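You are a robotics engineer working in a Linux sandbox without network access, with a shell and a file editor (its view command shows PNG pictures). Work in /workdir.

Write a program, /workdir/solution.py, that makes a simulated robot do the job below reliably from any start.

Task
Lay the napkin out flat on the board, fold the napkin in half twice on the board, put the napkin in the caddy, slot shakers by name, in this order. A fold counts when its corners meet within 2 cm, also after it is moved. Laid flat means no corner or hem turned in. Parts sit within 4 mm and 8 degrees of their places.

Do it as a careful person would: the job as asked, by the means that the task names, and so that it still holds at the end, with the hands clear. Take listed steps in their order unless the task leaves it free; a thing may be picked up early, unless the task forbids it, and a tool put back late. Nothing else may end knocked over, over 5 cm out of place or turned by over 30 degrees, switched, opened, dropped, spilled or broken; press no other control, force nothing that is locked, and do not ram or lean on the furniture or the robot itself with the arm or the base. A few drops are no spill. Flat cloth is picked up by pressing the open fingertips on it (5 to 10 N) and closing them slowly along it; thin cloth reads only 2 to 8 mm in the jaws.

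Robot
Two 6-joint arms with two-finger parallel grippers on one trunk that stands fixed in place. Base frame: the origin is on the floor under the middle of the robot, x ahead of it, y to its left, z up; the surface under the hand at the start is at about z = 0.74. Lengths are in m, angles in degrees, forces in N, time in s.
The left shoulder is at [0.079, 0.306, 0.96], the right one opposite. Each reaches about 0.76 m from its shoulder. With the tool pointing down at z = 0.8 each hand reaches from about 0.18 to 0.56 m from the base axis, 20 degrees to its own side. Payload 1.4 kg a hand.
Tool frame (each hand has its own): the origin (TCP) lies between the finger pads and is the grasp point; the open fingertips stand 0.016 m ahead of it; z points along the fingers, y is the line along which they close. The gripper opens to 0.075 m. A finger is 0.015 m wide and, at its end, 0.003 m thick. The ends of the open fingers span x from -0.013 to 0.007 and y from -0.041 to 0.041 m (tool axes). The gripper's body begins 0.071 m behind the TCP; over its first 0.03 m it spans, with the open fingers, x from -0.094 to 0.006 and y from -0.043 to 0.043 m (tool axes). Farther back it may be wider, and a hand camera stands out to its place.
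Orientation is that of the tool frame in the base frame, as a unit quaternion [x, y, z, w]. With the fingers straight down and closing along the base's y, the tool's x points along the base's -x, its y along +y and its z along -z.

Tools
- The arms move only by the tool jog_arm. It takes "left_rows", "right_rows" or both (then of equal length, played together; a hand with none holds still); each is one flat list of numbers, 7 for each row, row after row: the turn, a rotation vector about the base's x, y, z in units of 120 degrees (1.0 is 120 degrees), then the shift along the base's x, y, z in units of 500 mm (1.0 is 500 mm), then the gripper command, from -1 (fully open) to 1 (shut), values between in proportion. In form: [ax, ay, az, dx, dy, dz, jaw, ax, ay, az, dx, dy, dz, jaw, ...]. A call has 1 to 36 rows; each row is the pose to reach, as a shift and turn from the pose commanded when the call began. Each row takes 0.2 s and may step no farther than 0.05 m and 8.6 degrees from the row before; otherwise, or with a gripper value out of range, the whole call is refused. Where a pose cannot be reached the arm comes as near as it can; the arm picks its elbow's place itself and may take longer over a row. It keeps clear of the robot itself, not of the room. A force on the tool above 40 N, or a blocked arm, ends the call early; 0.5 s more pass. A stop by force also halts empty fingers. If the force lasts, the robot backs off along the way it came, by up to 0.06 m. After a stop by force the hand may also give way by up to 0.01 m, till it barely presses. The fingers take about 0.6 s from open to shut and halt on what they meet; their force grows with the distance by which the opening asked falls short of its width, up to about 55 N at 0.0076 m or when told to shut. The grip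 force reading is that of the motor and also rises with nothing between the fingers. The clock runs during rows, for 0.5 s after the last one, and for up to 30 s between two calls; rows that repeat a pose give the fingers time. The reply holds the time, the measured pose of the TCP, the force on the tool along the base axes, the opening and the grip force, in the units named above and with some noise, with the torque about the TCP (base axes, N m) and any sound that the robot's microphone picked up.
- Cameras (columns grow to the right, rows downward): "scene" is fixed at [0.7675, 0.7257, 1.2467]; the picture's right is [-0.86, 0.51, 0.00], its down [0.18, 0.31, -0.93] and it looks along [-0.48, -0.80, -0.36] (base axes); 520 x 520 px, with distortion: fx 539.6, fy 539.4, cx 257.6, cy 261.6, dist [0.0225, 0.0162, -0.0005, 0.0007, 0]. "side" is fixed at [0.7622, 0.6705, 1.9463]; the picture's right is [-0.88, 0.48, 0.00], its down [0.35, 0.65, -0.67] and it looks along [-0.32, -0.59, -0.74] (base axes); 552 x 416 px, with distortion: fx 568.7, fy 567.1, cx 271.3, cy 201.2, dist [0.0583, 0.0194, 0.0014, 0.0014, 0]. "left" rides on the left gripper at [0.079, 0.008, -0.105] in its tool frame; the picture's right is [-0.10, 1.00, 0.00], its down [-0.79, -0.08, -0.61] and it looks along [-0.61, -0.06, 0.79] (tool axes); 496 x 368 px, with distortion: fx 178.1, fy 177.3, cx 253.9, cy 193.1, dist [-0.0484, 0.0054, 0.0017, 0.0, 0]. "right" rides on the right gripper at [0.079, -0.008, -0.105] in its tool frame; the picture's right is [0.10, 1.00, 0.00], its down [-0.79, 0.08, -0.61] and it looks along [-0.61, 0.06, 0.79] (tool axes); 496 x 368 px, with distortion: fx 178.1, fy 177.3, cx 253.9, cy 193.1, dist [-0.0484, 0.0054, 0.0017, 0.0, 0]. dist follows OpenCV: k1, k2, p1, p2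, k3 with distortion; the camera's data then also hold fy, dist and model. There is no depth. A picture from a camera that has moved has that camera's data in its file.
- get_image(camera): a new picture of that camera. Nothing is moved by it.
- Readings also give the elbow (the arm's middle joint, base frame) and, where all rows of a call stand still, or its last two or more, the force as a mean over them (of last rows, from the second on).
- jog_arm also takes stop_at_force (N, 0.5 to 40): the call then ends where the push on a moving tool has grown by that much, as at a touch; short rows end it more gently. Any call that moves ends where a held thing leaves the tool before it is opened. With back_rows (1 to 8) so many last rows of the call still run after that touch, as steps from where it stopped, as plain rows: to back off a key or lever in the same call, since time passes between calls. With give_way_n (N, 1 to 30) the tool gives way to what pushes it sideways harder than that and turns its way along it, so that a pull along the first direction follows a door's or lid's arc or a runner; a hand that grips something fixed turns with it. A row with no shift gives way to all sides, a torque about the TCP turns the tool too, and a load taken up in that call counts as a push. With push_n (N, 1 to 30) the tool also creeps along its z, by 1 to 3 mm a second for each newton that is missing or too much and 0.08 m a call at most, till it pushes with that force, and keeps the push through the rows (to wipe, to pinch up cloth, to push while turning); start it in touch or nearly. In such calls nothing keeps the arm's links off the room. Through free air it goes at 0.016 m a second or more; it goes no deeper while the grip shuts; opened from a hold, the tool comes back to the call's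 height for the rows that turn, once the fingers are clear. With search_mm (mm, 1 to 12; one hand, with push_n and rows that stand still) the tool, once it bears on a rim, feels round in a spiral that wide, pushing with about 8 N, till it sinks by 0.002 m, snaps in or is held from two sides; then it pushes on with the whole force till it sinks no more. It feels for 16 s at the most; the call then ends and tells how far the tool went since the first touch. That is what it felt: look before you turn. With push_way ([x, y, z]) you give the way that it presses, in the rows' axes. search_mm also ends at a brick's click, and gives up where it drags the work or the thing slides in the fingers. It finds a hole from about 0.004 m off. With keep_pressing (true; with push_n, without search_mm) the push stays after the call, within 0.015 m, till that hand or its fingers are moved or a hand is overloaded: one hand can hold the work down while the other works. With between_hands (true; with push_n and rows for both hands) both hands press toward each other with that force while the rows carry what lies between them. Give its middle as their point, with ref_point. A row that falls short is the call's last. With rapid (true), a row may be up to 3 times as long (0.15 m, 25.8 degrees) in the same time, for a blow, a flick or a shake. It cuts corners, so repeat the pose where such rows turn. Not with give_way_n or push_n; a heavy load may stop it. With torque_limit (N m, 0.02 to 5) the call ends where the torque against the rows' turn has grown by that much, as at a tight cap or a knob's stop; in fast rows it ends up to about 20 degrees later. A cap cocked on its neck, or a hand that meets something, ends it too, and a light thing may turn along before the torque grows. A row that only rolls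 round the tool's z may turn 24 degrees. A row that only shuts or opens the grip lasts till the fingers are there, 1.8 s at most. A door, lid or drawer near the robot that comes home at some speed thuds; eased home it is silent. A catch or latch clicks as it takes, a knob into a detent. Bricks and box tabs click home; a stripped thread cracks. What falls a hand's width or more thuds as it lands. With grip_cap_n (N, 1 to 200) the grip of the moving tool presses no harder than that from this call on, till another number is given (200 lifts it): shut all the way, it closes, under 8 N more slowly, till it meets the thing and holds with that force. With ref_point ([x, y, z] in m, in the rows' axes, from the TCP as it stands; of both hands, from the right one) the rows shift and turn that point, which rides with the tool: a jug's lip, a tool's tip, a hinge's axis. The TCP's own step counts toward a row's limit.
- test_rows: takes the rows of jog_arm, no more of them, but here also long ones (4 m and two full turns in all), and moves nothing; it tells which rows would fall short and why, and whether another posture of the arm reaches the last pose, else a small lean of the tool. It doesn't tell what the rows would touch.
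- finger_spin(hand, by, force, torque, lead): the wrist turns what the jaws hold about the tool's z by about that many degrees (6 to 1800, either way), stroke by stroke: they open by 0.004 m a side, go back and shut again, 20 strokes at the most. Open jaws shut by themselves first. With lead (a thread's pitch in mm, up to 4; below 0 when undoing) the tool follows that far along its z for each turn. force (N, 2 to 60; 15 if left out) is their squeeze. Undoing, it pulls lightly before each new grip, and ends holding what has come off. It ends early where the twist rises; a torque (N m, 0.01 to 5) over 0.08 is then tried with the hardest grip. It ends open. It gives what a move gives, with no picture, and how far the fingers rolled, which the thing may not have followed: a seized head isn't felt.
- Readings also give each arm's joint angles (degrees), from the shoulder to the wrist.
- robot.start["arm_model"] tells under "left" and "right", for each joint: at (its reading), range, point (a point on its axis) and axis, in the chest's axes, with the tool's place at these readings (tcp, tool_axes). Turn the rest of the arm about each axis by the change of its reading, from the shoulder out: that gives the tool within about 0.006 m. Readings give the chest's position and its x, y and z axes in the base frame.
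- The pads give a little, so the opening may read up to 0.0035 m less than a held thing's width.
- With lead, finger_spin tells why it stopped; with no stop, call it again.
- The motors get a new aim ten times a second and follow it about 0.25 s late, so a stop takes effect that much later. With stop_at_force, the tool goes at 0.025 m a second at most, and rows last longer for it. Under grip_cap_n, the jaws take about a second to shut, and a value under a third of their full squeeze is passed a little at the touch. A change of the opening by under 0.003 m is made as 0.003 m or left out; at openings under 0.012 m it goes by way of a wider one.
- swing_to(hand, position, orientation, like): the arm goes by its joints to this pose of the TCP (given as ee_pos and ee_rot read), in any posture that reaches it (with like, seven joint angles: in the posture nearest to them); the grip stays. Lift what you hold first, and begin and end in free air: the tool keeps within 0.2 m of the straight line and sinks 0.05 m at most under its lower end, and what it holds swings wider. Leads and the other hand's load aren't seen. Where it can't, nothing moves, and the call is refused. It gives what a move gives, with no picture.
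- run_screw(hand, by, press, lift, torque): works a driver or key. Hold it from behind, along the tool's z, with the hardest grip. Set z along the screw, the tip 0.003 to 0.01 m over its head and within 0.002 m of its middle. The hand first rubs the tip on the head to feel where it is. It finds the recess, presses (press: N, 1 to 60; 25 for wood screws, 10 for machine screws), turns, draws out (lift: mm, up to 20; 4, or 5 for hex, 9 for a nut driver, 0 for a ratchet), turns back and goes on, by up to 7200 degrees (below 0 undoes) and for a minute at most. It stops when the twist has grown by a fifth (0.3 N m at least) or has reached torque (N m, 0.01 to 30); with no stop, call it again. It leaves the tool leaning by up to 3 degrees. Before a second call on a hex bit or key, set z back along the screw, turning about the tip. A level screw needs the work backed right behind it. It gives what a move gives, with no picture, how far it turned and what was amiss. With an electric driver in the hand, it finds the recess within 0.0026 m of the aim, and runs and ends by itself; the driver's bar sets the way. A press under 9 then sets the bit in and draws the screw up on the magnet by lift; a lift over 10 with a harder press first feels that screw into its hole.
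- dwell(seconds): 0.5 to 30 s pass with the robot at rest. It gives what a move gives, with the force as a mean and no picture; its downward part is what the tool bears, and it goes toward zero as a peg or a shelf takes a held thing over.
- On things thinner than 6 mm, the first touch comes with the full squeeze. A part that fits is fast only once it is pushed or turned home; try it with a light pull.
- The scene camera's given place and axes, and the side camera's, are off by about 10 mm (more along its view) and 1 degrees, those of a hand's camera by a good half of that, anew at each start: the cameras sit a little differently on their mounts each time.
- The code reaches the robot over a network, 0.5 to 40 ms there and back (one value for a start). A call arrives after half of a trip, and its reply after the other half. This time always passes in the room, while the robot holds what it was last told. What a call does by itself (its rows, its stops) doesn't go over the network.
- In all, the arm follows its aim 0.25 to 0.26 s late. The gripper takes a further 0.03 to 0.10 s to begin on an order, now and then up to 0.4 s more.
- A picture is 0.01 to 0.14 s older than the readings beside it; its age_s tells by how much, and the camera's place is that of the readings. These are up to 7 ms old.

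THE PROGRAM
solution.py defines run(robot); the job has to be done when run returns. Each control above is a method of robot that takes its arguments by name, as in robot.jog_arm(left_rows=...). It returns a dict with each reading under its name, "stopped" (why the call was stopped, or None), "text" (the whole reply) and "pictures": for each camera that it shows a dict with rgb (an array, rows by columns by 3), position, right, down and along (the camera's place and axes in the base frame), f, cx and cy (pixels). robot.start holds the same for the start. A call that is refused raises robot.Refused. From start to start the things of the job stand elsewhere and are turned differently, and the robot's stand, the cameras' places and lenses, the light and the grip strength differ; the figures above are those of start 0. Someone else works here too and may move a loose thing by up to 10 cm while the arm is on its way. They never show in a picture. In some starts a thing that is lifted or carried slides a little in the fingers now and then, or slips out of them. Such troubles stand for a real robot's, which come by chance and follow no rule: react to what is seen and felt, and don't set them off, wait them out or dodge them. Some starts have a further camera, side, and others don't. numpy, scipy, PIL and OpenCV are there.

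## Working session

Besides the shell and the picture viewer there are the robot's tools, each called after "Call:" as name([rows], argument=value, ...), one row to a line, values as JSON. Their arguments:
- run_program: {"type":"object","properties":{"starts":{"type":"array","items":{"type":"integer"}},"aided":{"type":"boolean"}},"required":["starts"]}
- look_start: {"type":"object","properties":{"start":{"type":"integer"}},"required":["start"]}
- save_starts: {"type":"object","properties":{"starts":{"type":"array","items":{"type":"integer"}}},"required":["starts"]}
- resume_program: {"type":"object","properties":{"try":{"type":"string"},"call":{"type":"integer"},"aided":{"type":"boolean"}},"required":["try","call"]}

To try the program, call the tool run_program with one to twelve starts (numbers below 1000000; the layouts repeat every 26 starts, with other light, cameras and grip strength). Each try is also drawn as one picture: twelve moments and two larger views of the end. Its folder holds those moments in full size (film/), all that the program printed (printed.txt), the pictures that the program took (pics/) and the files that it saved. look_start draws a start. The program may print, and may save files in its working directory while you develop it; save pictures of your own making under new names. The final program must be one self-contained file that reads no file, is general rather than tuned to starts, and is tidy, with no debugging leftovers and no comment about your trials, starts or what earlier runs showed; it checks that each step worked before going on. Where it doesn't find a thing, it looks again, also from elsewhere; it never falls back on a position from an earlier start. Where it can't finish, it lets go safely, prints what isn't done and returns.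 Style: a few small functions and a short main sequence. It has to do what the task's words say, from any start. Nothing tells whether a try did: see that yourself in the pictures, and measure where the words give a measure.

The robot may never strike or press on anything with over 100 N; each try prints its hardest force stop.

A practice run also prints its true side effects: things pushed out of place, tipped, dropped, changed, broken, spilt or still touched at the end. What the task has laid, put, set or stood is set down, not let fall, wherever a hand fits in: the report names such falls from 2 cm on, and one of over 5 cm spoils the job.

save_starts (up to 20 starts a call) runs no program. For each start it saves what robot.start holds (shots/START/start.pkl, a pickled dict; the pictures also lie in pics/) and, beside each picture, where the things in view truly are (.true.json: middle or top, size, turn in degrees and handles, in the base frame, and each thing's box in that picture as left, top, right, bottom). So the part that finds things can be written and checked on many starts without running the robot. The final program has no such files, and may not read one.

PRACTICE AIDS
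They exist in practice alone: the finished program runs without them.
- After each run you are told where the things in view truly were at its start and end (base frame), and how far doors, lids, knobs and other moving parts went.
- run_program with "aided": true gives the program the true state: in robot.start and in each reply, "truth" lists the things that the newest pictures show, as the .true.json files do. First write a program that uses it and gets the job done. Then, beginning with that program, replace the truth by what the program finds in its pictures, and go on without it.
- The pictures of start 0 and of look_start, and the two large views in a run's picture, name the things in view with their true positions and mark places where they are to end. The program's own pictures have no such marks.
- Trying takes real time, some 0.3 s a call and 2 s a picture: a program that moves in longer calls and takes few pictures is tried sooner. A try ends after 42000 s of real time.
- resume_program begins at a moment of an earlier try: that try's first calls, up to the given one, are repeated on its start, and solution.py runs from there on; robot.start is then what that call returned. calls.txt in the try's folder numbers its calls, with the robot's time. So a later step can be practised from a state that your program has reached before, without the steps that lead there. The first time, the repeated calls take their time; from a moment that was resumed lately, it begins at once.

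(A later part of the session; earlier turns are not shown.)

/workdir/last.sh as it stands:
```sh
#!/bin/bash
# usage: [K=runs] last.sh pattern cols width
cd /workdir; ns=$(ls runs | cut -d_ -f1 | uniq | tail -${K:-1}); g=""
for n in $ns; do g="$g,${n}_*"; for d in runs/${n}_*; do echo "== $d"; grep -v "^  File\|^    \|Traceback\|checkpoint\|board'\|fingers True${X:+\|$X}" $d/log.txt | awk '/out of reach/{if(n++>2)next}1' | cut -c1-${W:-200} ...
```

```bash
cd /workdir; cat parts/30_world.py parts/40_rig.py
```

```text
# ---------------------------------------------------------------- calibration

class World:
    """Estimates the arms' errors and the poses of board and caddy together, from the hands' pictures."""

    PARTS = {"left": slice(0, 20), "right": slice(20, 40), "board": slice(40, 43), "caddy": slice(43, 46)}
    BOXES = {"board": (BOARD_SIZE, is_board), "caddy": (CADDY_SIZE, is_caddy)}
    PLAY = np.r_[[0.001] * 3, [0.003] * 3]          # what the joints' play adds to one picture
    LOST = np.array([0.025, 0.025, 0.06])

    def __init__(self, start):
        self.arms = {hand: Arm(start["arm_model"][hand], start["chest position"]) for hand in HANDS}
        self.state = np.zeros(46)
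        self.covariance = np.diag(np.r_[Arm.ERROR_SPREAD, Arm.ERROR_SPREAD, self.LOST, self.LOST] ** 2)

    def reset(self, name, xy):
        part = self.PARTS[name]
        self.state[part] = [xy[0], xy[1], 0]
        self.covariance[part, :] = self.covariance[:, part] = 0
        self.covariance[part, part] = np.diag(self.LOST ** 2)

    def loosen(self):
        """Allows for board and caddy having slid a little."""
        self.covariance[40:, 40:] += np.diag(np.tile([0.003, 0.003, 0.008], 2) ** 2)

    def frame(self, name, state=None):
        """The frame of the board or caddy, at the middle of its underside."""
        x, y, yaw = (self.state if state is None else state)[self.PARTS[name]]
        return pose([x, y, TABLE_Z], turn(yaw * UP))

    def correction(self, hand, q, state=None):
        return self.arms[hand].correction(q, (self.state if state is None else state)[self.PARTS[hand]])

    def mount(self, hand, state=None):
        """The true camera in the frame of the camera as given."""
        errors = (self.state if state is None else state)[self.PARTS[hand]]
        return pose(errors[14:17], turn(errors[17:20]))

    def update(self, measure, parts, rounds):
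        """An iterated Kalman update. `measure(state, round)` gives a residual function of the state and the play."""
        prior = np.r_[self.state, np.zeros(6)]
        information = np.zeros((52, 52))
        information[:46, :46] = np.linalg.inv(self.covariance)
        information[46:, 46:] = np.diag(self.PLAY ** -2.0)
        active = np.r_[tuple(self.PARTS[part] for part in parts) + (slice(46, 52),)]
        state, total = prior.copy(), information
        for scale in rounds:
            residual = measure(state, scale)
            for _ in range(3):
                error = residual(state)
                jacobian = np.zeros((len(error), 52))
                for k in active:
                    jacobian[:, k] = (residual(state + 1e-5 * np.eye(52)[k]) - error) / 1e-5
                weighted = jacobian.T / (1 + (error / scale) ** 2)
                total = information + weighted @ jacobian
                state -= np.linalg.solve(total, weighted @ error + information @ (state - prior))
        self.state, self.covariance = state[:46], np.linalg.inv(total)[:46, :46]
        return state

    def register(self, hand, view, q, rough=False):
        """Fits a hand's picture to the outlines of board and caddy; returns how many edge points of each were found and in view."""
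        given, counts = view.given_pose, {}

        def camera(state):
            return nudged(self.correction(hand, q, state) @ given @ self.mount(hand, state), state[46:])

        def measure(state, scale):
            view.pose, edges = camera(state), {}
            for name, (size, belongs) in self.BOXES.items():
                T = self.frame(name, state)
                points, outward, along = box_outline(size, apply(np.linalg.inv(T), view.place))
                found, uv, normal = find_edges(view, apply(T, points), outward @ T[:3, :3].T, along @ T[:3, :3].T,
                                               belongs, round(6 * scale))
                edges[name] = points[found], uv, normal
                counts[name] = found.sum(), view.colours(apply(T, points))[1].sum()

            def residual(state):
                T = camera(state)
                return np.concatenate([((view.project(apply(self.frame(name, state), points), T) - uv) * normal).sum(1)
                                       for name, (points, uv, normal) in edges.items()])
            return residual

        view.pose = camera(self.update(measure, (hand, "board", "caddy"), (5, 3, 1.5, 0.5) if rough else (1.5, 0.5)))
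        return counts

    def register_fingers(self, hand, view, brightness):
        """Fits the camera's mount to where it sees the open fingertips; returns whether it saw both."""
        points = apply(view.tool_in_camera, [FINGER_POINT * [1, -1, 1], FINGER_POINT])
        seen = [find_fingertip(brightness, uv) for uv in view.project(points, self.mount(hand))]
        if any(tip is None for tip in seen):
            return False
        self.update(lambda *_: lambda state: 2 * (view.project(points, self.mount(hand, state)) - seen).ravel(),
                    (hand,), (100,))
        return True


# ---------------------------------------------------------------- moving and looking

def between(A, B, share):
    step = rotvec_of(B[:3, :3] @ A[:3, :3].T)
    return nudged(A, share * np.r_[B[:3, 3] - A[:3, 3], step])


def other(hand):
    return HANDS[hand == "left"]


def side_of(hand):
    return 1 if hand == "left" else -1


class Rig:
    """The robot, commanded and read in true poses."""

    def __init__(self, robot):
        self.robot, self.reading = robot, robot.start
        self.world = World(robot.start)
        self.openings = {hand: robot.start[hand + "_finger_gap"] for hand in HANDS}
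        self.whites = {name: white_of(View(picture)) for name, picture in robot.start["pictures"].items()}

    def joints(self, hand):
        return np.radians(self.reading[hand + "_joint angles"])[Arm.JOINTS]

    def read_pose(self, hand):
        return pose(self.reading[hand + "_ee_pos"], Rotation.from_quat(self.reading[hand + "_ee_rot"]).as_matrix())

    def tool(self, hand):
        return self.world.correction(hand, self.joints(hand)) @ self.read_pose(hand)

    def tip(self, hand):
        return apply(self.tool(hand), TIP)

    def gap(self, hand):
        return self.reading[hand + "_finger_gap"]

    def bearing(self, hand, point):
        return heading_of(np.subtract(point[:2], self.world.arms[hand].base[:2]))

    def distance(self, hand, point):
        return np.linalg.norm(np.subtract(point[:2], self.world.arms[hand].base[:2]))

    def as_read(self, hand, target):
        """The reading that belongs to a true pose."""
        return np.linalg.inv(self.world.correction(hand, self.world.arms[hand].solve(target)[0])) @ target

    def reaches(self, hand, target):
        return self.world.arms[hand].solve(self.as_read(hand, target), 0.06)[1] < 0.001

    def eased(self, hand, target):
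        """The pose, leaned about the fingertips by as little as brings it within reach and clear of the arm's base."""
        tip = apply(target, TIP)
        outward = direction(self.bearing(hand, tip))
        axis, crowding = np.cross(outward, UP), min((0.21 - self.distance(hand, tip)) / 0.05, 1)
        if crowding > 0:
            return leaned(target, -axis * max(np.radians(24) * crowding + np.arcsin(target[:3, 2] @ outward), 0))
        poses = (leaned(target, axis * lean) for lean in np.radians(np.arange(0, 85, 3)))
        return next((T for T in poses if self.reaches(hand, T)), target)

    def jog(self, steps, **options):
        """Plays rows of (shift and turn, opening) for each hand; returns why they ended early, if they did."""
        rows = {}
        for hand, hand_steps in steps.items():
            rows[hand + "_rows"] = [float(value) for twist, opening in hand_steps for value in
                                    (*np.degrees(twist[3:]) / 120, *twist[:3] / 0.5, 1 - 2 * min(opening / FULL_OPENING, 1))]
            self.openings[hand] = hand_steps[-1][1]
        self.reading = self.robot.jog_arm(**rows, **options)
        return self.reading["stopped"]

    def go(self, paths, speed=0.2, **options):
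        """Moves the hands together through their poses; returns why the move was stopped, if it was."""
        paths = {hand: [self.read_pose(hand)] + [self.as_read(hand, self.eased(hand, T))
                                                 for T in np.reshape(path, (-1, 4, 4))] for hand, path in paths.items()}
        poses = {hand: [] for hand in paths}
        for k in range(1, len(next(iter(paths.values())))):
            legs = {hand: path[k - 1:k + 1] for hand, path in paths.items()}
            count = max(max(np.linalg.norm((B - A)[:3, 3]) / (0.2 * speed),
                            np.linalg.norm(rotvec_of(B[:3, :3] @ A[:3, :3].T)) / 0.135) for A, B in legs.values())
            for hand, (A, B) in legs.items():
                poses[hand] += [between(A, B, share) for share in np.linspace(0, 1, int(count) + 2)[1:]]
        origins = {hand: path[0] for hand, path in paths.items()}
        while next(iter(poses.values())):
            steps = {}
            for hand, A in origins.items():
                part, poses[hand] = poses[hand][:36], poses[hand][36:]
                steps[hand] = [(np.r_[(T - A)[:3, 3], rotvec_of(T[:3, :3] @ A[:3, :3].T)], self.openings[hand])
                               for T in part]
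                origins[hand] = part[-1]
            if self.jog(steps, **options):
                return self.reading["stopped"]
            if "out of reach" in self.reading["text"] and any(
                    np.linalg.norm((self.read_pose(hand) - T)[:3, 3]) > 0.02 for hand, T in origins.items()):
                return "out of reach"
        return None

    def have_room(self, targets):
        """Whether the arms, from where they are, get to these poses without meeting the robot or each other."""
        rows = {}
        for hand, T in targets.items():
            A, B = self.read_pose(hand), self.as_read(hand, T)
            rows[hand + "_rows"] = [*np.degrees(rotvec_of(B[:3, :3] @ A[:3, :3].T)) / 120, *(B - A)[:3, 3] / 0.5, 0.0]
        return "would meet" not in self.robot.test_rows(**rows)["text"]

    def settle(self, targets, tolerance=0.0015, tries=3):
        """Takes out what the joints' friction leaves of a move."""
        for _ in range(tries):
            off = {hand: T for hand, T in targets.items() if np.linalg.norm((self.tool(hand) - T)[:3, 3]) > tolerance}
            if not off or self.go(off):
                break

    def grip(self, openings, rows=1, wait=0, **options):
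        """Changes the openings evenly over so many rows, with the hands at rest."""
        steps = {hand: [(np.zeros(6), value) for value in
                        np.r_[[self.openings[hand]] * wait, np.linspace(self.openings[hand], opening, rows + 1)[1:]]]
                 for hand, opening in openings.items()}
        return self.jog(steps, **options)

    def rise(self, hands, height, speed=0.15):
        """Lifts the fingertips of these hands straight up to this height."""
        low = {hand: height - self.tip(hand)[2] for hand in hands if self.tip(hand)[2] < height - 0.005}
        return low and self.go({hand: shifted(self.tool(hand), step * UP) for hand, step in low.items()}, speed)

    def rest_pose(self, hand):
        heading = 45 * side_of(hand)
        return tool_pose(at_height(self.world.arms[hand].base + 0.3 * direction(heading), 0.97), heading)

    def travel(self, targets):
        """Takes hands to their poses above all that stands on the table; a hand without one makes way."""
        self.rise(HANDS, CLEAR_Z)
        paths = {hand: [self.rest_pose(hand)] * 2 for hand in HANDS}
        for hand, T in targets.items():
            paths[hand] = [shifted(T, max(CLEAR_Z - apply(T, TIP)[2], 0) * UP), T]
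        return self.go(paths)

    def nearer(self, point):
        return min(HANDS, key=lambda hand: self.distance(hand, point))

    def view_of(self, name, picture):
        view = View(picture)
        view.rgb /= self.whites[name]
        return view

    def picture(self, hand, margin):
        """A picture from a hand's camera, posed as far as the arm's errors are known."""
        view = self.view_of(hand, self.robot.get_image(camera=hand)["pictures"][hand])
        view.given_pose, view.tool_in_camera = view.pose, np.linalg.inv(view.pose) @ self.read_pose(hand)
        view.pose = view.pose @ self.world.mount(hand)
        view.hide_gripper(self.read_pose(hand), self.gap(hand), margin)
        view.pose = self.world.correction(hand, self.joints(hand)) @ view.pose
        return view

    def look(self, hand, rough=False):
        """A picture from a hand's camera, with its true pose."""
        view = self.picture(hand, 10 if rough else 3)
        view.edge_counts = self.world.register(hand, view, self.joints(hand), rough)
        view.tool = view.pose @ np.linalg.inv(self.world.mount(hand)) @ view.tool_in_camera
        return view

    def viewing_pose(self, hand, point, height, heading):
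        """A pose from which the hand's camera sees the point well clear of the fingers."""
        for tilt in range(0, 50, 5):
            for z in (height, height - 0.03):
                T = tool_pose(at_height(point, z), heading, tilt, held=np.zeros(3))
                ray, camera = T[:3, :3] @ unit([-0.25, 0, 0.97]), apply(T, CAMERA_PLACE)
                T = shifted(T, point - camera - ray * (point[2] - camera[2]) / ray[2])
                T = shifted(T, max(PLATFORM_EDGE[0] + 0.02 - apply(T, CAMERA_PLACE)[0], 0) * AHEAD)
                if self.reaches(hand, T):
                    return T
        return T

    def look_at(self, hand, point, height, heading, rough=False):
        self.travel({hand: self.viewing_pose(hand, point, height, heading)})
        return self.look(hand, rough)


def board_top(rig):
    return shifted(rig.world.frame("board"), BOARD_SIZE[2] * UP)


def compartment(rig):
    return rig.world.frame("caddy") @ pose(COMPARTMENT_MIDDLE)


def place_roughly(rig, views):
    """Finds the board under the napkin and the caddy beside it; returns whether both were found."""
    napkin = find_checks(views)
    board = None if napkin is None else find_rectangle(views, is_board, BOARD_SIZE, napkin, 0.15)
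    caddy = None if board is None else find_rectangle(views, is_caddy, CADDY_SIZE, board, 0.55)
    if caddy is not None:
        rig.world.reset("board", board)
        rig.world.reset("caddy", caddy)
    return caddy is not None


def survey(rig):
    """Finds board and caddy, and calibrates both arms on them."""
    views = [rig.view_of(name, picture) for name, picture in rig.robot.start["pictures"].items()]
    for aim in ((0.42, 0.2), (0.42, -0.2), (0.42, 0.45), (0.42, -0.5), None):
        if place_roughly(rig, views):
            break
        if aim is None:
            raise Unfinished("board and caddy are not to be seen")
        hand = rig.nearer(aim)
        rig.travel({hand: rig.viewing_pose(hand, at_height(aim, BOARD_Z), 1.0, 0)})
        views.append(rig.picture(hand, 10))
    first = rig.nearer(board_top(rig)[:3, 3])
    for hand in (first, other(first)):
        middle = board_top(rig)[:3, 3]
        bearing = rig.bearing(hand, middle)
        rig.travel({hand: rig.viewing_pose(hand, middle, 1.0, 0.7 * bearing)})
        if hand == first:
            place_roughly(rig, [rig.picture(hand, 10)] + views[:1])
        seen = [rig.look(hand, rough=True), rig.look_at(hand, middle, 0.93, bearing / 2 - 35, rough=True)]
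        rig.world.register_fingers(hand, seen[0], np.max([view.rgb.max(2) for view in seen], axis=0))
        rig.look_at(hand, middle, 0.95, bearing / 2 + 35)
```

```bash
cd /workdir; cat parts/50_napkin_sight.py parts/60_cloth.py
```

```text
# ---------------------------------------------------------------- seeing the napkin

def disc(radius):
    return cv2.getStructuringElement(cv2.MORPH_ELLIPSE, (2 * radius + 1,) * 2)


def reshape_mask(mask, operation, radius):
    return cv2.morphologyEx(mask.astype(np.uint8), operation, disc(radius)) > 0


def cloth_on_board(rgb, on_board):
    """The share of cloth at each cell of a picture, by how much of the wood's yellow is missing."""
    checks = reshape_mask(is_check(rgb), cv2.MORPH_OPEN, 2)
    near = reshape_mask(checks, cv2.MORPH_DILATE, 20)
    yellow = (rgb[..., 1] - rgb[..., 2]) / (rgb[..., 0] + 4)
    if not checks.any() or not (on_board & ~near).any():
        return np.zeros(checks.shape)
    wood, cloth = np.median(yellow[on_board & ~near]), np.median(yellow[checks])
    share = np.clip((wood - yellow) / (wood - cloth), 0, 1)
    return np.where(on_board, share * near, reshape_mask(checks, cv2.MORPH_CLOSE, 14))


class Napkin:
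    """The outline of the napkin, in steps of a millimetre, and its four corners, anticlockwise from the far left."""

    def __init__(self, mask, grid, z):
        contours = cv2.findContours(mask.astype(np.uint8), cv2.RETR_EXTERNAL, cv2.CHAIN_APPROX_NONE)[0]
        contour = max(contours, key=cv2.contourArea)
        self.area = cv2.contourArea(contour) * grid.step ** 2 / NAPKIN_SIDE ** 2
        points = ndimage.gaussian_filter1d(grid.place(contour[:, 0, ::-1]), 2, axis=0, mode="wrap")
        run = np.r_[0, np.cumsum(np.linalg.norm(np.diff(points, axis=0), axis=1))]
        marks = np.arange(0, run[-1], 0.001)
        self.outline = np.c_[np.interp(marks, run, points[:, 0]), np.interp(marks, run, points[:, 1]), np.full(len(marks), z)]
        self.middle = at_height(grid.place(np.argwhere(mask).mean(0)), z)
        self.yaw = wrap(-cv2.minAreaRect(contour)[2], 90)
        self.marks = [np.argmax(self.outline @ direction(self.yaw + angle)) for angle in (45, 135, -135, -45)]
        self.corners = self.outline[self.marks]

    def stretch(self, start, stop):
        return self.outline[np.arange(start, stop) % len(self.outline)]

    def inward(self, k):
        """The way from a corner into the cloth."""
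        return unit(self.stretch(self.marks[k] - 50, self.marks[k] + 50).mean(0) - self.corners[k])

    def side_middle(self, k):
        middle = (self.corners[k] + self.corners[(k + 1) % 4]) / 2
        return self.outline[np.linalg.norm(self.outline - middle, axis=1).argmin()]

    def sides(self):
        """The lengths of the left, near, right and far side."""
        return np.linalg.norm(np.roll(self.corners, -1, 0) - self.corners, axis=1)

    def bluntness(self, k):
        """By how much a corner falls short of the point where its two hems would meet."""
        lines = [cv2.fitLine(self.stretch(self.marks[k] + a, self.marks[k] + b)[:, :2].astype(np.float32),
                             cv2.DIST_L2, 0, 0.01, 0.01).ravel() for a, b in ((-70, -25), (25, 70))]
        steps = np.linalg.lstsq(np.c_[lines[0][:2], -lines[1][:2]], lines[1][2:] - lines[0][2:], rcond=None)[0]
        return (self.corners[k, :2] - lines[0][2:] - steps[0] * lines[0][:2]) @ self.inward(k)[:2]

    def shortfalls(self):
        return np.maximum(NAPKIN_SIDE - self.sides(), 0)

    def flaws(self):
        """How much cloth seems to be missing at each corner."""
        return self.shortfalls() + np.roll(self.shortfalls(), 1) + [2 * abs(self.bluntness(k)) for k in range(4)]

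    def is_flat(self):
        return self.area > 0.93 and self.shortfalls().max() < 0.016 and max(map(self.bluntness, range(4))) < 0.01


def napkin_on_board(rig, views):
    board = board_top(rig)
    grid = Grid(board[:3, 3], BOARD_SIZE + 0.2, 0.001)
    on_board = (np.abs((grid.xy - board[:2, 3]) @ board[:2, :2]) < BOARD_SIZE[:2] / 2 - 0.005).all(-1)
    total, weights = np.zeros(grid.shape), np.full(grid.shape, 1e-9)
    for view in views:
        rgb, seen = grid.picture(view, BOARD_Z + 0.002)
        weight = seen / (((grid.xy - view.place[:2]) ** 2).sum(-1) + (view.place[2] - BOARD_Z) ** 2) ** 2
        total += weight * cloth_on_board(rgb * seen[..., None], on_board & seen)
        weights += weight
    mask = reshape_mask(total / weights > 0.55, cv2.MORPH_OPEN, 3)
    return Napkin(mask, grid, BOARD_Z) if mask.sum() > 8000 else None


def see_napkin(rig):
    """Looks at the near and the far half of the board, with the other hand too if that shows no napkin."""
    rig.world.loosen()
    board = board_top(rig)
    hand = rig.nearer(board[:3, 3])
    for hand in (hand, other(hand)):
        rig.openings[hand] = 0.0
        napkin = napkin_on_board(rig, [rig.look_at(hand, apply(board, x * AHEAD), 0.96, 0) for x in (-0.085, 0.09)])
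        if napkin:
            return napkin
    raise Unfinished("the napkin is not to be seen on the board")


# ---------------------------------------------------------------- handling the napkin

def pressing(newtons):
    return {"push_n": newtons, "push_way": [0, 0, -1]}


class Pinch:
    """Two places for the open fingertips; `share` is how much of the way between them the first finger goes."""

    def __init__(self, first, second, facing, share=0.5):
        self.middle, self.across = (first + second) / 2, unit((second - first) * [1, 1, 0])
        self.bite, self.slope = np.linalg.norm(second - first), np.arcsin(unit(second - first)[2])
        self.heading = facing + wrap(heading_of(self.across) + 90 - facing, 180)
        self.drift = (share - 0.5) * self.across

    def pose(self, rig, hand):
        """The most upright pose for this pinch that the arm reaches."""
        poses = [leaned(tool_pose(self.middle, self.heading, tilt), self.slope * np.cross(self.across, UP))
                 for tilt in range(0, 48, 3)]
        return next((T for T in poses if rig.reaches(hand, T) and rig.reaches(hand, shifted(T, 0.04 * UP))), poses[-1])

    def rows(self, openings):
        """Rows in which the jaws go through these openings while the fingers keep to their shares."""
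        return [(np.r_[self.drift * (openings[0] - opening), 0, 0, 0], opening) for opening in openings[1:]]


def hem_pinch(hem, outward, depth, facing):
    """One finger holds the cloth down; the other, on the bare board, pushes all layers of the hem up to it."""
    return Pinch(hem - depth * outward + 0.004 * UP, hem + 0.012 * outward, facing, share=0)


def pick_up(rig, pinches):
    """Presses the fingertips on the cloth and closes them; returns whether every hand holds some."""
    board = board_top(rig)
    poses = {hand: pinch.pose(rig, hand) for hand, pinch in pinches.items()}
    rig.openings.update({hand: pinch.bite for hand, pinch in pinches.items()})
    if rig.travel({hand: shifted(T, 0.05 * UP) for hand, T in poses.items()}):
        return False
    views = [rig.look(hand) for hand in pinches]
    above = {hand: shifted(board_top(rig) @ np.linalg.inv(board) @ T, 0.013 * UP) for hand, T in poses.items()}
    if rig.go(above, 0.1):
        return False
    rig.settle(above)
    rig.grip({hand: pinch.bite for hand, pinch in pinches.items()}, rows=7, **pressing(7))
    steps = np.r_[np.linspace(1, 0, int(max(pinch.bite for pinch in pinches.values()) / 0.0042) + 1), 0, 0, 0]
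    if rig.jog({hand: pinch.rows(pinch.bite * steps) for hand, pinch in pinches.items()}, **pressing(7)):
        rig.grip(dict.fromkeys(pinches, 0.0), rows=3)
    rig.rise(pinches, BOARD_Z + 0.024, 0.05)
    return holds_cloth(rig, pinches)


def holds_cloth(rig, hands):
    return all(0.0006 < rig.gap(hand) < 0.01 for hand in hands)


def let_go(rig, pinches):
    """Brings what the hands still hold down to the board, opens the jaws the way they closed and lifts them away."""
    high = [hand for hand in pinches if holds_cloth(rig, [hand]) and rig.tip(hand)[2] > BOARD_Z + 0.02]
    if high:
        rig.go({hand: tool_pose(onto_board(rig, rig.tip(hand), 0.03) + 0.012 * UP, pinches[hand].heading) for hand in high}, 0.1)
    shut = {hand: pinch for hand, pinch in pinches.items() if rig.openings[hand] == 0}
    if shut:
        rig.jog({hand: pinch.rows(np.r_[0, np.linspace(0.013, pinch.bite, 5), pinch.bite]) for hand, pinch in shut.items()})
    rig.rise(pinches, CLEAR_Z, 0.1)


def carry_between(rig, place, path, width, headings, speed=0.1):
    """Carries an edge of the cloth, `width` long, between both hands along a path in the frame `place`."""
    stopped = rig.go({hand: [tool_pose(apply(place, point + side_of(hand) * width / 2 * LEFT), headings[hand])
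                             for point in np.array(path)] for hand in HANDS}, speed)
    return not stopped and holds_cloth(rig, HANDS)


def onto_board(rig, point, margin):
    """The nearest point of the board's top that keeps this margin to its edges."""
    board, play = board_top(rig), BOARD_SIZE[:2] / 2 - margin
    return apply(board, [*np.clip(apply(np.linalg.inv(board), at_height(point, BOARD_Z))[:2], -play, play), 0])


def place_on_board(rig, size, wished):
    """The frame of the place nearest to `wished` where a cloth of this size lies well on the board."""
    return pose(onto_board(rig, wished, np.divide(size, 2) + 0.016), board_top(rig)[:3, :3])


def stroke(rig, start, end):
    """Presses the shut fingertips on the cloth and slides it over the board."""
    hand = min(HANDS, key=lambda hand: max(rig.distance(hand, start), rig.distance(hand, end)))
    far = max(start, end, key=lambda point: rig.distance(hand, point))
    heading = 0 if rig.distance(hand, far) < 0.58 else rig.bearing(hand, far) - 90 * side_of(hand)
    above = {hand: shifted(rig.eased(hand, tool_pose(far + 0.015 * UP, heading)), start - far)}
    rig.openings[hand] = 0.0
    if not rig.travel(above):
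        rig.settle(above, 0.002)
        rig.grip({hand: 0.0}, rows=8, **pressing(5))
        for share in (1, 0.7):
            if rig.go({hand: shifted(rig.tool(hand), share * (end - rig.tip(hand)) * [1, 1, 0])}, 0.06, **pressing(3)):
                break
    rig.rise([hand], BOARD_Z + 0.03, 0.08)


def draw_corners_out(rig, napkin):
    """Draws each corner that needs it to its place on the board, the farthest first; returns the napkin as it then lies."""
    waiting = np.ones(4)
    for _ in range(4):
        place = place_on_board(rig, NAPKIN_SIDE + 0.01, (0.42, 0))
        local = apply(np.linalg.inv(place), napkin.corners) * CORNER_SIGNS
        missing = waiting * np.linalg.norm(np.maximum(NAPKIN_SIDE / 2 - local[:, :2], 0), axis=1)
        k = missing.argmax()
        if missing[k] < 0.009:
            break
        start = onto_board(rig, napkin.corners[k] + 0.016 * napkin.inward(k), 0.008)
        stroke(rig, start, apply(place, CORNER_SIGNS[k] * (NAPKIN_SIDE / 2 - 0.01)))
        napkin, waiting[k] = see_napkin(rig), 0
    return napkin


def unroll_corner(rig, napkin, k):
    """Slides the cloth inward from beside a corner, so that what is tucked under there rolls out."""
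    hems = [unit(napkin.corners[(k + step) % 4] - napkin.corners[k]) for step in (1, -1)]
    way = unit((napkin.shortfalls()[[k, k - 1]] + 0.015) @ hems)
    start = napkin.corners[k] + 0.035 * (hems[0] + hems[1]) + 0.02 * way
    stroke(rig, start, start + 0.09 * way)


def lay_flat(rig):
    """Spreads the napkin by its corners till it lies flat; returns it as it lies."""
    napkin, unrolled = see_napkin(rig), np.zeros(4)
    for attempt in range(10):
        napkin = draw_corners_out(rig, napkin)
        if napkin.is_flat() and lies_on_board(rig, napkin):
            return napkin
        if napkin.area > 0.8 or attempt > 1:
            k = np.argmax(napkin.flaws() - 0.02 * unrolled)
            unroll_corner(rig, napkin, k)
            napkin, unrolled[k] = see_napkin(rig), unrolled[k] + 1
    raise Unfinished("the napkin does not lie flat")


def lies_on_board(rig, napkin):
    return all(np.linalg.norm(onto_board(rig, corner, 0.006) - corner) < 1e-4 for corner in napkin.corners)


def folding_hand(rig):
    return "left" if board_top(rig)[1, 3] > 0.02 else "right"


def fold_lengthwise(rig, napkin):
    """Lifts the flat napkin by the middles of its side hems, so that it hangs in half, and lays it down so."""
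    middles = {"left": napkin.side_middle(0), "right": napkin.side_middle(2)}
    along = unit(middles["left"] - middles["right"])
    across = 0.018 * np.cross(along, UP)
    pinches = {}
    for hand, middle in middles.items():
        point = middle - 0.016 * side_of(hand) * along
        pinches[hand] = Pinch(point - across, point + across, -90 * side_of(hand))
    if pick_up(rig, pinches):
        place = place_on_board(rig, (NAPKIN_SIDE / 2 + 0.01, NAPKIN_SIDE), (0.41, 0.15 * side_of(folding_hand(rig))))
        width = np.linalg.norm(rig.tip("left") - rig.tip("right"))
        rig.rise(HANDS, BOARD_Z + 0.17, 0.1)
        path = [(0.13, 0, 0.17), (0.11, 0, 0.14), (0.03, 0, 0.085), (-0.04, 0, 0.025), (-0.07, 0, 0.008)]
        carry_between(rig, place, path, width, {hand: heading_of(-side_of(hand) * place[:3, 1]) for hand in HANDS})
    let_go(rig, pinches)


def fold_across(rig, right_end, left_end):
    """Turns the right end of the strip over onto its left end, like the page of a book."""
    hand, outward, depth = folding_hand(rig), unit(right_end - left_end), 0.045
    pinch = hem_pinch(right_end, outward, depth, 0)
    if pick_up(rig, {hand: pinch}):
        middle, radius = (right_end + left_end) / 2, np.linalg.norm(right_end - left_end) / 2 - depth
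        arc = [middle + radius * np.cos(angle) * outward + (0.015 + 0.9 * radius * np.sin(angle)) * UP
               for angle in np.linspace(0, np.pi, 9)[1:]]
        rig.go({hand: [tool_pose(point, pinch.heading) for point in arc]}, 0.1)
    rig.grip({hand: FULL_OPENING}, rows=4)
    rig.rise([hand], CLEAR_Z, 0.1)


def slide_into_caddy(rig, closed_corner, open_corner):
    """Draws the folded napkin by its closed corner over the rim of the caddy, low, so that it keeps its folds."""
    hand = "right" if rig.distance("right", closed_corner) < 0.57 else "left"
    pinch = hem_pinch(closed_corner, unit(closed_corner - open_corner), 0.035, -45)
    if pick_up(rig, {hand: pinch}):
        path = [(0.06, 0.12, 0.049), (0.02, 0.02, 0.034), (-0.08, -0.08, 0.01)]
        rig.go({hand: [tool_pose(at_height(rig.tip(hand), 0.79), pinch.heading)] +
                [tool_pose(point, heading) for point, heading in zip(apply(compartment(rig), path), (-20, -35, -45))]}, 0.08)
    rig.grip({hand: 0.05}, rows=4)
    rig.rise([hand], CLEAR_Z, 0.1)
```

```bash
cd /workdir; cat exp/base.py exp/wrap.py dev/debug.py; cat exp/f6.py exp/f7.py; cat tmp/crop.py
```

```text
X, Y = np.eye(3)[:2]
START = int(os.getcwd().split("start")[-1].split("_")[0]) if "start" in os.getcwd() else 0
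def state(rig, tag, cams=()):
    for c in cams or ("scene",):
        im = SPY[0].get_image(camera=c)["pictures"][c]["rgb"]
        if cams: cv2.imwrite("s%03d_%s_%s.png" % (SPY[0].n, tag, c), im[..., ::-1])
    C = truth("napkin", "own_corners"); B = truth("board", "top")
    d = lambda i, j: int(round(1000 * np.linalg.norm(C[i] - C[j])))
    log("@" + tag, ((C - B) * 1000).round().astype(int).tolist(), "sides", [d(0, 1), d(1, 2), d(2, 3), d(3, 0)], "diag", [d(0, 2), d(1, 3)],
        "open", truth("napkin", "lies_open"), "top", int(1000 * (truth("napkin", "top_z") - BOARD_Z)))
    return C
def resumed(robot, run, k):
    import glob
    return restore(robot, sorted(glob.glob("/workdir/runs/%s_start%d/cp*.pkl" % (run, START)))[k], START)[0]
def variant():
    L = open("/workdir/tmp/queue.txt").read().split("\n"); open("/workdir/tmp/queue.txt", "w").write("\n".join(L[1:]))
    log("variant", L[0]); return eval("dict(" + L[0] + ")")
def spread(C):
    return int(1000 * max(np.linalg.norm(a - b) for a in C for b in C))

def truth_now(rig):
    SPY[0].get_image(camera="scene"); return truth("napkin", "own_corners")
def pairs(rig, tag):
    """corners relative to the board, in the order far-left, near-left, near-right, far-right of the flat napkin"""
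    C = truth_now(rig)[[1, 2, 3, 0]]; D = ((C - board_top(rig)[:3, 3]) * 1000).round().astype(int)
    log("#" + tag, D.tolist(), "L", (D[0] - D[1]).tolist(), "R", (D[3] - D[2]).tolist(), "spread", spread(C)); return C
AID = [True]
def note(rig, tag, views, napkin=None, point=None):
    C = None
    line = ""
    if SPY[0].truth:
        C = truth("napkin", "own_corners"); B = board_top(rig)[:3, 3]
        err = [int(1000 * np.linalg.norm((C - p)[:, :2], axis=1).min()) for p in napkin.corners] if napkin else None
        line = "z%s open %.2f err %s" % (((C - B)[:, 2] * 1000).round().astype(int), truth("napkin", "lies_open"), np.array(err))
    if napkin: log("@" + tag[:6], line, "A%.2f" % napkin.area, (napkin.sides() * 1000).astype(int), "b%s" % np.array([int(1000 * napkin.bluntness(k)) for k in range(4)]))
    pickle.dump(dict(views=[dict(v.__dict__, rgb=v.rgb.astype(np.float16), free=v.free.astype(np.uint8)) for v in views], state=rig.world.state, C=C, open=truth("napkin", "lies_open") if C is not None else 0), open("k%03d_%s.pkl" % (SPY[0].n, tag), "wb"))
    z = BOARD_Z if point is None else point[2]
    g = Grid(board_top(rig)[:3, 3] if point is None else point, (0.44, 0.44) if point is None else (0.3, 0.3), 0.001); P = [g.picture(v, z + 0.002) for v in views]
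    w = [s * (1e-6 + np.exp(-np.linalg.norm(g.xy - v.place[:2] - [0.05, 0], axis=-1) / 0.01 + 20)) for (c, s), v in zip(P, views)]
    im = np.clip(sum(c * k[..., None] for (c, s), k in zip(P, w)) / (sum(w)[..., None] + 1e-12), 0, 255).astype(np.uint8)[..., ::-1].copy()
    for c in [] if C is None else C: cv2.circle(im, tuple(int(k) for k in g.cell(c)[::-1]), 4, (0, 255, 0), 1)
    for c in napkin.corners if napkin else []: cv2.circle(im, tuple(int(k) for k in g.cell(c)[::-1]), 2, (255, 255, 0), -1)
    cv2.imwrite("s%03d_%s.png" % (SPY[0].n, tag), im[::-1, ::-1]); checkpoint(rig)
TAG = ["start"]
_nob = napkin_on_board
def napkin_on_board(rig, views):
    n = _nob(rig, views); RIG[:] = [rig]; note(rig, TAG[0], views, n); return n
_pick_up = pick_up
def pick_up(rig, pinches, *a, **k):
    ok = _pick_up(rig, pinches, *a, **k)
    log("pick", ok, [(h[0], "t%d" % round(np.degrees(np.arccos(-p.pose(rig, h)[2, 2]))), ((rig.tip(h) - p.middle - p.drift * p.bite)[:2] * 1000).round().astype(int).tolist(), rig.gap(h)) for h, p in pinches.items()])
    return ok
def tagged(name):
    f = globals()[name]
    def g(*a, **k):
        TAG[0] = name[:11]; return f(*a, **k)
    globals()[name] = g
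for name in ("draw_corners_out", "unroll_corner", "fold_lengthwise", "fold_across", "slide_into_caddy"): tagged(name)


# ---- development only
import pickle, os, time, sys, traceback
np.set_printoptions(suppress=True, linewidth=200, precision=3)
class Spy:
    def __init__(s, robot):
        s.r, s.start, s.Refused, s.n = robot, robot.start, robot.Refused, 0
        s.truth = robot.start.get("truth"); s.calls = []; s.t = 0; s.boards = [t for t in s.truth or [] if t["name"] == "board"]
    def __getattr__(s, name):
        def call(**kw):
            r = getattr(s.r, name)(**kw); s.n += 1; s.t = r.get("t", s.t)
            if r.get("truth"): s.truth = r["truth"]
            s.boards = s.boards or [t for t in s.truth or [] if t["name"] == "board"]
            if r.get("stopped"): log("STOPPED", r["stopped"])
            for k in r:
                if "out of reach" in k or "short" in k: log(k, r[k])
            s.calls.append((name, kw, {k: v for k, v in r.items() if k != "pictures"}))
            return r
        return call
SPY = [None]
def log(*a):
    with open("log.txt", "a") as f: print("[%d %.0fs]" % (SPY[0].n, SPY[0].t), *a, file=f)
def truth(name, key="centre"):
    v = np.array([t[key] for t in SPY[0].truth if t["name"] == name and key in t][0])
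    if RIG and key in ("centre", "top", "own_corners", "corners"):
        b = [t for t in SPY[0].boards if "yaw" in t][0]
        v = apply(RIG[0].world.frame("board") @ np.linalg.inv(pose([*b.get("top", b.get("centre"))[:2], TABLE_Z], turn(np.radians(b["yaw"] + 90) * UP))), v)
    return v
RIG = []
def snap(tag, cams=("scene",)):
    for c in cams:
        if c in ("side",) and c not in SIDE: continue
        im = SPY[0].get_image(camera=c)["pictures"][c]["rgb"]
        cv2.imwrite("s%03d_%s_%s.png" % (SPY[0].n, tag, c), im[..., ::-1])
    t = [t for t in SPY[0].truth or [] if t["name"] == "napkin"]
    if t: log("snap", tag, t[0]["own_corners"], {k: v for k, v in t[0].items() if k not in ("own_corners", "corners", "name")})
SIDE = ["side"]
def keep(tag, obj):
    pickle.dump(obj.__dict__ if isinstance(obj, View) else obj, open("k%03d_%s.pkl" % (SPY[0].n, tag), "wb"))
def checkpoint(rig, **extra):
    pickle.dump(({k: v for k, v in rig.__dict__.items() if k not in ("robot", "world")}, rig.world.state, rig.world.covariance, extra), open("cp%03d.pkl" % SPY[0].n, "wb"))
    log("checkpoint")
def restore(robot, path, start):
    class R0: pass
    r0 = R0(); r0.start = pickle.load(open("/workdir/shots/%d/start.pkl" % start, "rb"))
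    rig = Rig(r0); d, rig.world.state, rig.world.covariance, extra = pickle.load(open(path, "rb"))
    rig.__dict__.update(d); rig.robot = robot
    RIG[:] = [rig]
    if 'left_ee_pos' in robot.start: rig.reading = robot.start
    return rig, extra
def run(robot):
    SPY[0] = Spy(robot)
    try: experiment(SPY[0])
    except Exception: log(traceback.format_exc())
    finally: pickle.dump(SPY[0].calls, open("calls.pkl", "wb"))
def fold1(rig, napkin, bite, inset):
    middles = {"left": napkin.side_middle(0), "right": napkin.side_middle(2)}
    along = unit(middles["left"] - middles["right"]); across = bite / 2 * np.cross(along, UP)
    pinches = {}
    for hand, middle in middles.items():
        point = middle - inset * side_of(hand) * along
        pinches[hand] = Pinch(point - across, point + across, -90 * side_of(hand))
    if pick_up(rig, pinches):
        place = place_on_board(rig, (NAPKIN_SIDE / 2 + 0.01, NAPKIN_SIDE), (0.41, 0.15 * side_of(folding_hand(rig))))
        width = np.linalg.norm(rig.tip("left") - rig.tip("right"))
        rig.rise(HANDS, BOARD_Z + 0.17, 0.1); pairs(rig, "hang")
        path = [(0.13, 0, 0.17), (0.11, 0, 0.135), (0.03, 0, 0.08), (-0.035, 0, 0.025), (-0.06, 0, 0.008)]
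        carry_between(rig, place, path, width, {hand: heading_of(-side_of(hand) * place[:3, 1]) for hand in HANDS})
    let_go(rig, pinches)
def fold2(rig, napkin, bite, off=0.0):
    l, r = napkin.side_middle(0), napkin.side_middle(2); along = unit(l - r); mid = (l + r) / 2 + off * AHEAD
    hand = rig.nearer(mid); p = Pinch(mid - bite / 2 * along, mid + bite / 2 * along, 0)
    if pick_up(rig, {hand: p}):
        rig.rise([hand], BOARD_Z + 0.17, 0.08); pairs(rig, "hang2"); snap2("hang2")
        path = [(0.13, 0.17), (0.11, 0.135), (0.03, 0.08), (-0.035, 0.025), (-0.06, 0.01)]
        rig.go({hand: [tool_pose(mid + s * along + z * UP, p.heading) for s, z in path]}, 0.08)
    let_go(rig, {hand: p})
def snap2(tag):
    im = SPY[0].get_image(camera="scene")["pictures"]["scene"]; v = View(im); u = v.project(truth("napkin", "own_corners").mean(0) + 0.05 * UP).astype(int)
    a = np.pad(im["rgb"], ((120, 120), (120, 120), (0, 0)))[u[1] + 20:u[1] + 220, u[0] + 20:u[0] + 220]
    cv2.imwrite("s%03d_fold%s.png" % (SPY[0].n, tag), cv2.resize(a, (440, 440))[..., ::-1])
def experiment(robot):
    v = variant(); rig = resumed(robot, "065", -1)
    n = see_napkin(rig); TAG[0] = "fold1"
    fold1(rig, n, v["bite"], v.get("inset", 0.016)); n = see_napkin(rig); pairs(rig, "strip"); TAG[0] = "fold2"
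    fold2(rig, n, v["bite2"]); see_napkin(rig); pairs(rig, "square")
def experiment(robot):
    v = variant(); rig = resumed(robot, v["run"], 1); TAG[0] = "x"
    n = see_napkin(rig); TAG[0] = "fold2"
    l, r = n.side_middle(0), n.side_middle(2); along = unit(l - r); out = np.cross(along, UP)
    mid = n.side_middle(3) - v["inset"] * out; bite = v.get("bite", 0.056)
    hand = rig.nearer(mid); p = Pinch(mid - bite / 2 * along, mid + bite / 2 * along, 0)
    if pick_up(rig, {hand: p}):
        H = v.get("H", 0.17)
        rig.rise([hand], BOARD_Z + H, 0.08); pairs(rig, "hang2"); snap2("hang2")
        path = [(0.0, 0.135), (-0.08, 0.08), (-0.145, 0.025), (-0.17, 0.01)]
        rig.go({hand: [tool_pose(mid + (s + v.get("s0", 0.09)) * along + z * UP, p.heading) for s, z in [(0.02, H)] + path]}, 0.08)
    let_go(rig, {hand: p}); see_napkin(rig); pairs(rig, "square")
import sys,glob,os,cv2,numpy as np
# usage: crop.py 'rundirglob' 'pat,pat' cols width : montage, scene pictures cropped round the napkin
d,pat,cols,w=sys.argv[1],sys.argv[2],int(sys.argv[3]),int(sys.argv[4]); ims=[]
for run in sorted(r for g in d.split(',') for r in glob.glob('/workdir/runs/'+g)):
  for f in sorted(f for p in pat.split(',') for f in glob.glob(f'{run}/{p}.png')):
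    im=cv2.imread(f)
    if 'scene' in f or 'side' in f:
        g=im.astype(int); m=(g[...,2]>1.7*g[...,1])&(g[...,2]>70)&(abs(g[...,0]-g[...,1])<0.2*g[...,1])
        wh=(g.min(2)>0.6*g.max(2))&(g.max(2)>110); k=np.ones((7,7),np.uint8)
        m=cv2.dilate(m.astype(np.uint8),k)*wh; m=cv2.GaussianBlur(m.astype(np.float32),(0,0),25); y,x=np.unravel_index(m.argmax(),m.shape)
        r=100 if 'scene' in f else 80
        y=np.clip(y,r,im.shape[0]-r);x=np.clip(x,r,im.shape[1]-r); im=im[y-r:y+r,x-r:x+r]
    elif im.shape[1]==496: im=im[10:330,94:414]
    im=cv2.resize(im,(w,w),interpolation=cv2.INTER_CUBIC if im.shape[0]<w else cv2.INTER_AREA)
    cv2.putText(im,run.split('start')[-1]+' '+os.path.basename(f)[5:-4],(3,12),0,0.42,(0,255,255),1); ims.append(im)
while len(ims)%cols: ims.append(ims[0]*0)
cv2.imwrite('/workdir/tmp/m.png',np.vstack([np.hstack(ims[i:i+cols]) for i in range(0,len(ims),cols)]))
```

View /workdir/start0/pics/000_side.png

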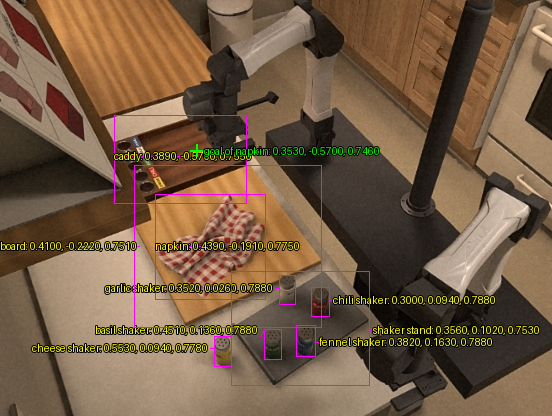

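```bash
cd /workdir; cat shots/0/pics/000_side.true.json 2>/dev/null | head -150; ls shots/0 shots/0/pics
```

```text
{"time_s": 0.0, "things": [{"name": "napkin", "centre": [0.439, -0.191, 0.775], "corners": [[0.301, -0.18, 0.771], [0.346, -0.326, 0.787], [0.583, -0.25, 0.775], [0.532, -0.058, 0.763]], "top_z": 0.815, "own_corners": [[0.583, -0.25, 0.775], [0.532, -0.058, 0.763], [0.321, -0.192, 0.763], [0.35, -0.325, 0.763]], "lies_open": 0.45, "box": [155, 194, 265, 299]}, {"name": "board", "top": [0.41, -0.222, 0.762], "size": [0.4, 0.38], "yaw": -89.0}, {"name": "caddy", "top": [0.353, -0.57, 0.746], "size": [0.246, 0.243], "yaw": -90.0}, {"name": "cheese shaker", "centre": [0.553, 0.094, 0.778], "size": [0.036, 0.036, 0.076], "yaw": 83.0, "tilt": 0, "foot_top_z": [0.74, 0.816], "box": [214, 336, 231, 366]}, {"name": "chili shaker", "centre": [0.3, 0.094, 0.788], "size": [0.036, 0.036, 0.076], "yaw": 155.0, "tilt": 0, "foot_top_z": [0.75, 0.826], "box": [311, 287, 329, 316]}, {"name": "basil shaker", "centre": [0.451, 0.136, 0.788], "size": [0.036, 0.036, 0.076], "yaw": 156.0, "tilt": 0, "foot_top_z": [0.75, 0.826], "box": [264, 329, 281, 359]}, {"name": "garlic shaker", "centre": [0.352, 0.026, 0.788], "size": [0.036, 0.036, 0.076], "yaw": -140.0, "tilt": 0, "foot_top_z": [0.75, 0.826], "box": [279, 275, 295, 304]}, {"name": "fennel shaker", "centre": [0.382, 0.163, 0.788], "size": [0.036, 0.036, 0.076], "yaw": 89.0, "tilt": 0, "foot_top_z": [0.75, 0.826], "box": [296, 325, 315, 356]}, {"name": "board", "centre": [0.41, -0.222, 0.751], "size": [0.4, 0.38, 0.022], "yaw": -89.0, "tilt": 0, "foot_top_z": [0.74, 0.762], "box": [134, 165, 321, 327]}, {"name": "caddy", "centre": [0.389, -0.57, 0.755], "size": [0.26, 0.33, 0.03], "yaw": -90.0, "tilt": 0, "foot_top_z": [0.74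, 0.77], "box": [114, 115, 246, 203]}, {"name": "shaker stand", "centre": [0.356, 0.102, 0.753], "size": [0.17, 0.28, 0.026], "yaw": -83.0, "tilt": 0, "foot_top_z": [0.74, 0.766], "box": [231, 271, 369, 385]}]}shots/0:
pics
start.pkl

shots/0/pics:
000_left.json
000_left.png
000_left.true.json
000_right.json
000_right.png
000_right.true.json
000_scene.json
000_scene.png
000_scene.true.json
000_side.json
000_side.png
000_side.true.json
```

```bash
cd /workdir; for d in runs/07[5-9]_* runs/080_*; do echo "== $d"; grep -h "variant\|#\|pick" $d/log.txt | cut -c1-220; done; K=6 N=0 ./last.sh 's*fold2*,s*hang2*' 6 260 >/dev/null
```

```text
== runs/075_start9
[0 0s] variant bite=0.055,bite2=0.056
[13 236s] pick True [('l', 't0', [0, 0], 0.0024), ('r', 't0', [-3, -1], 0.0021)]
[15 238s] #hang [[8, 124, 37], [-9, 141, 35], [-2, -169, 12], [7, -178, 25]] L [17, -17, 2] R [9, -9, 13] spread 319
[23 258s] #strip [[37, 168, 1], [26, 177, 2], [62, -139, 1], [53, -153, 1]] L [11, -9, -1] R [-9, -14, 0] spread 331
[29 274s] pick True [('l', 't0', [0, -1], 0.0021)]
[31 276s] #hang2 [[56, 23, 39], [38, 19, 15], [56, 9, 15], [87, 5, 47]] L [18, 4, 24] R [31, -4, 32] spread 60
[41 291s] #square [[47, 84, 2], [30, 100, 8], [50, 92, 1], [81, 62, 1]] L [17, -16, -6] R [31, -30, 0] spread 63
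== runs/076_start14
[0 0s] variant bite=0.055,bite2=0.056
[15 241s] pick True [('l', 't0', [-1, 5], 0.002), ('r', 't3', [-1, 1], 0.0017)]
[17 243s] #hang [[12, 143, 32], [9, 143, 32], [-11, -158, 28], [23, -175, 23]] L [3, 0, 0] R [34, -17, -5] spread 318
[25 258s] #strip [[81, 133, 2], [81, 132, 1], [94, -184, 1], [104, -187, 1]] L [0, 1, 1] R [10, -3, 0] spread 320
[34 276s] pick True [('l', 't0', [3, -2], 0.0027)]
[36 278s] #hang2 [[73, -4, 20], [66, -10, 8], [83, -22, 7], [91, -25, 18]] L [7, 6, 12] R [8, -3, 11] spread 30
[46 293s] #square [[70, 55, 4], [60, 64, 1], [75, 60, 1], [90, 44, 1]] L [10, -9, 3] R [15, -16, 0] spread 36
== runs/077_start11
[0 0s] variant bite=0.055,bite2=0.056
[14 184s] pick True [('l', 't9', [5, -3], 0.0019), ('r', 't0', [3, -3], 0.0019)]
[16 187s] #hang [[26, 169, 23], [1, 175, 22], [-16, -133, 33], [-12, -145, 25]] L [25, -6, 1] R [4, -12, -8] spread 320
[24 201s] #strip [[-3, 121, 1], [-16, 129, 1], [-35, -187, 1], [-19, -197, 2]] L [13, -8, 0] R [16, -10, 1] spread 326
[31 219s] pick True [('r', 't0', [1, -1], 0.0019)]
[33 222s] #hang2 [[5, -8, 49], [10, -19, 21], [15, -41, 51], [31, -55, 56]] L [-5, 11, 28] R [16, -14, 5] spread 54
[42 240s] #square [[-4, 35, 3], [6, 58, 2], [9, 25, 1], [39, -3, 1]] L [-10, -23, 1] R [30, -28, 0] spread 69
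== runs/078_start14
[0 0s] variant run="076",inset=0.016,H=0.2
[13 274s] pick True [('l', 't0', [0, -5], 0.002)]
[15 277s] #hang2 [[107, 20, 52], [110, -3, 33], [111, -16, 61], [130, -20, 66]] L [-3, 23, 19] R [19, -4, 5] spread 47
[24 296s] #square [[139, 15, 37], [120, 38, 20], [94, -33, 0], [113, -42, 1]] L [19, -23, 17] R [19, -9, 1] spread 82
== runs/079_start14
[0 0s] variant run="076",inset=0.041
[13 280s] pick True [('l', 't0', [3, -5], 0.0024)]
[15 282s] #hang2 [[62, 35, 31], [110, -1, 7], [103, -32, 24], [122, -41, 28]] L [-48, 36, 24] R [19, -9, 4] spread 96
[25 301s] #square [[99, 34, 3], [108, 46, 1], [119, 9, 1], [142, -2, 1]] L [-9, -12, 2] R [23, -11, 0] spread 58
== runs/080_start14
[0 0s] variant run="076",inset=0.067
[13 274s] pick True [('l', 't0', [2, -4], 0.0024)]
[15 277s] #hang2 [[74, -13, 18], [80, -26, 2], [96, -37, 27], [109, -32, 30]] L [-6, 13, 16] R [13, 5, 3] spread 41
[25 296s] #square [[79, 27, 8], [73, 50, 3], [91, 19, 1], [111, 9, 1]] L [6, -23, 5] R [20, -10, 0] spread 55
```

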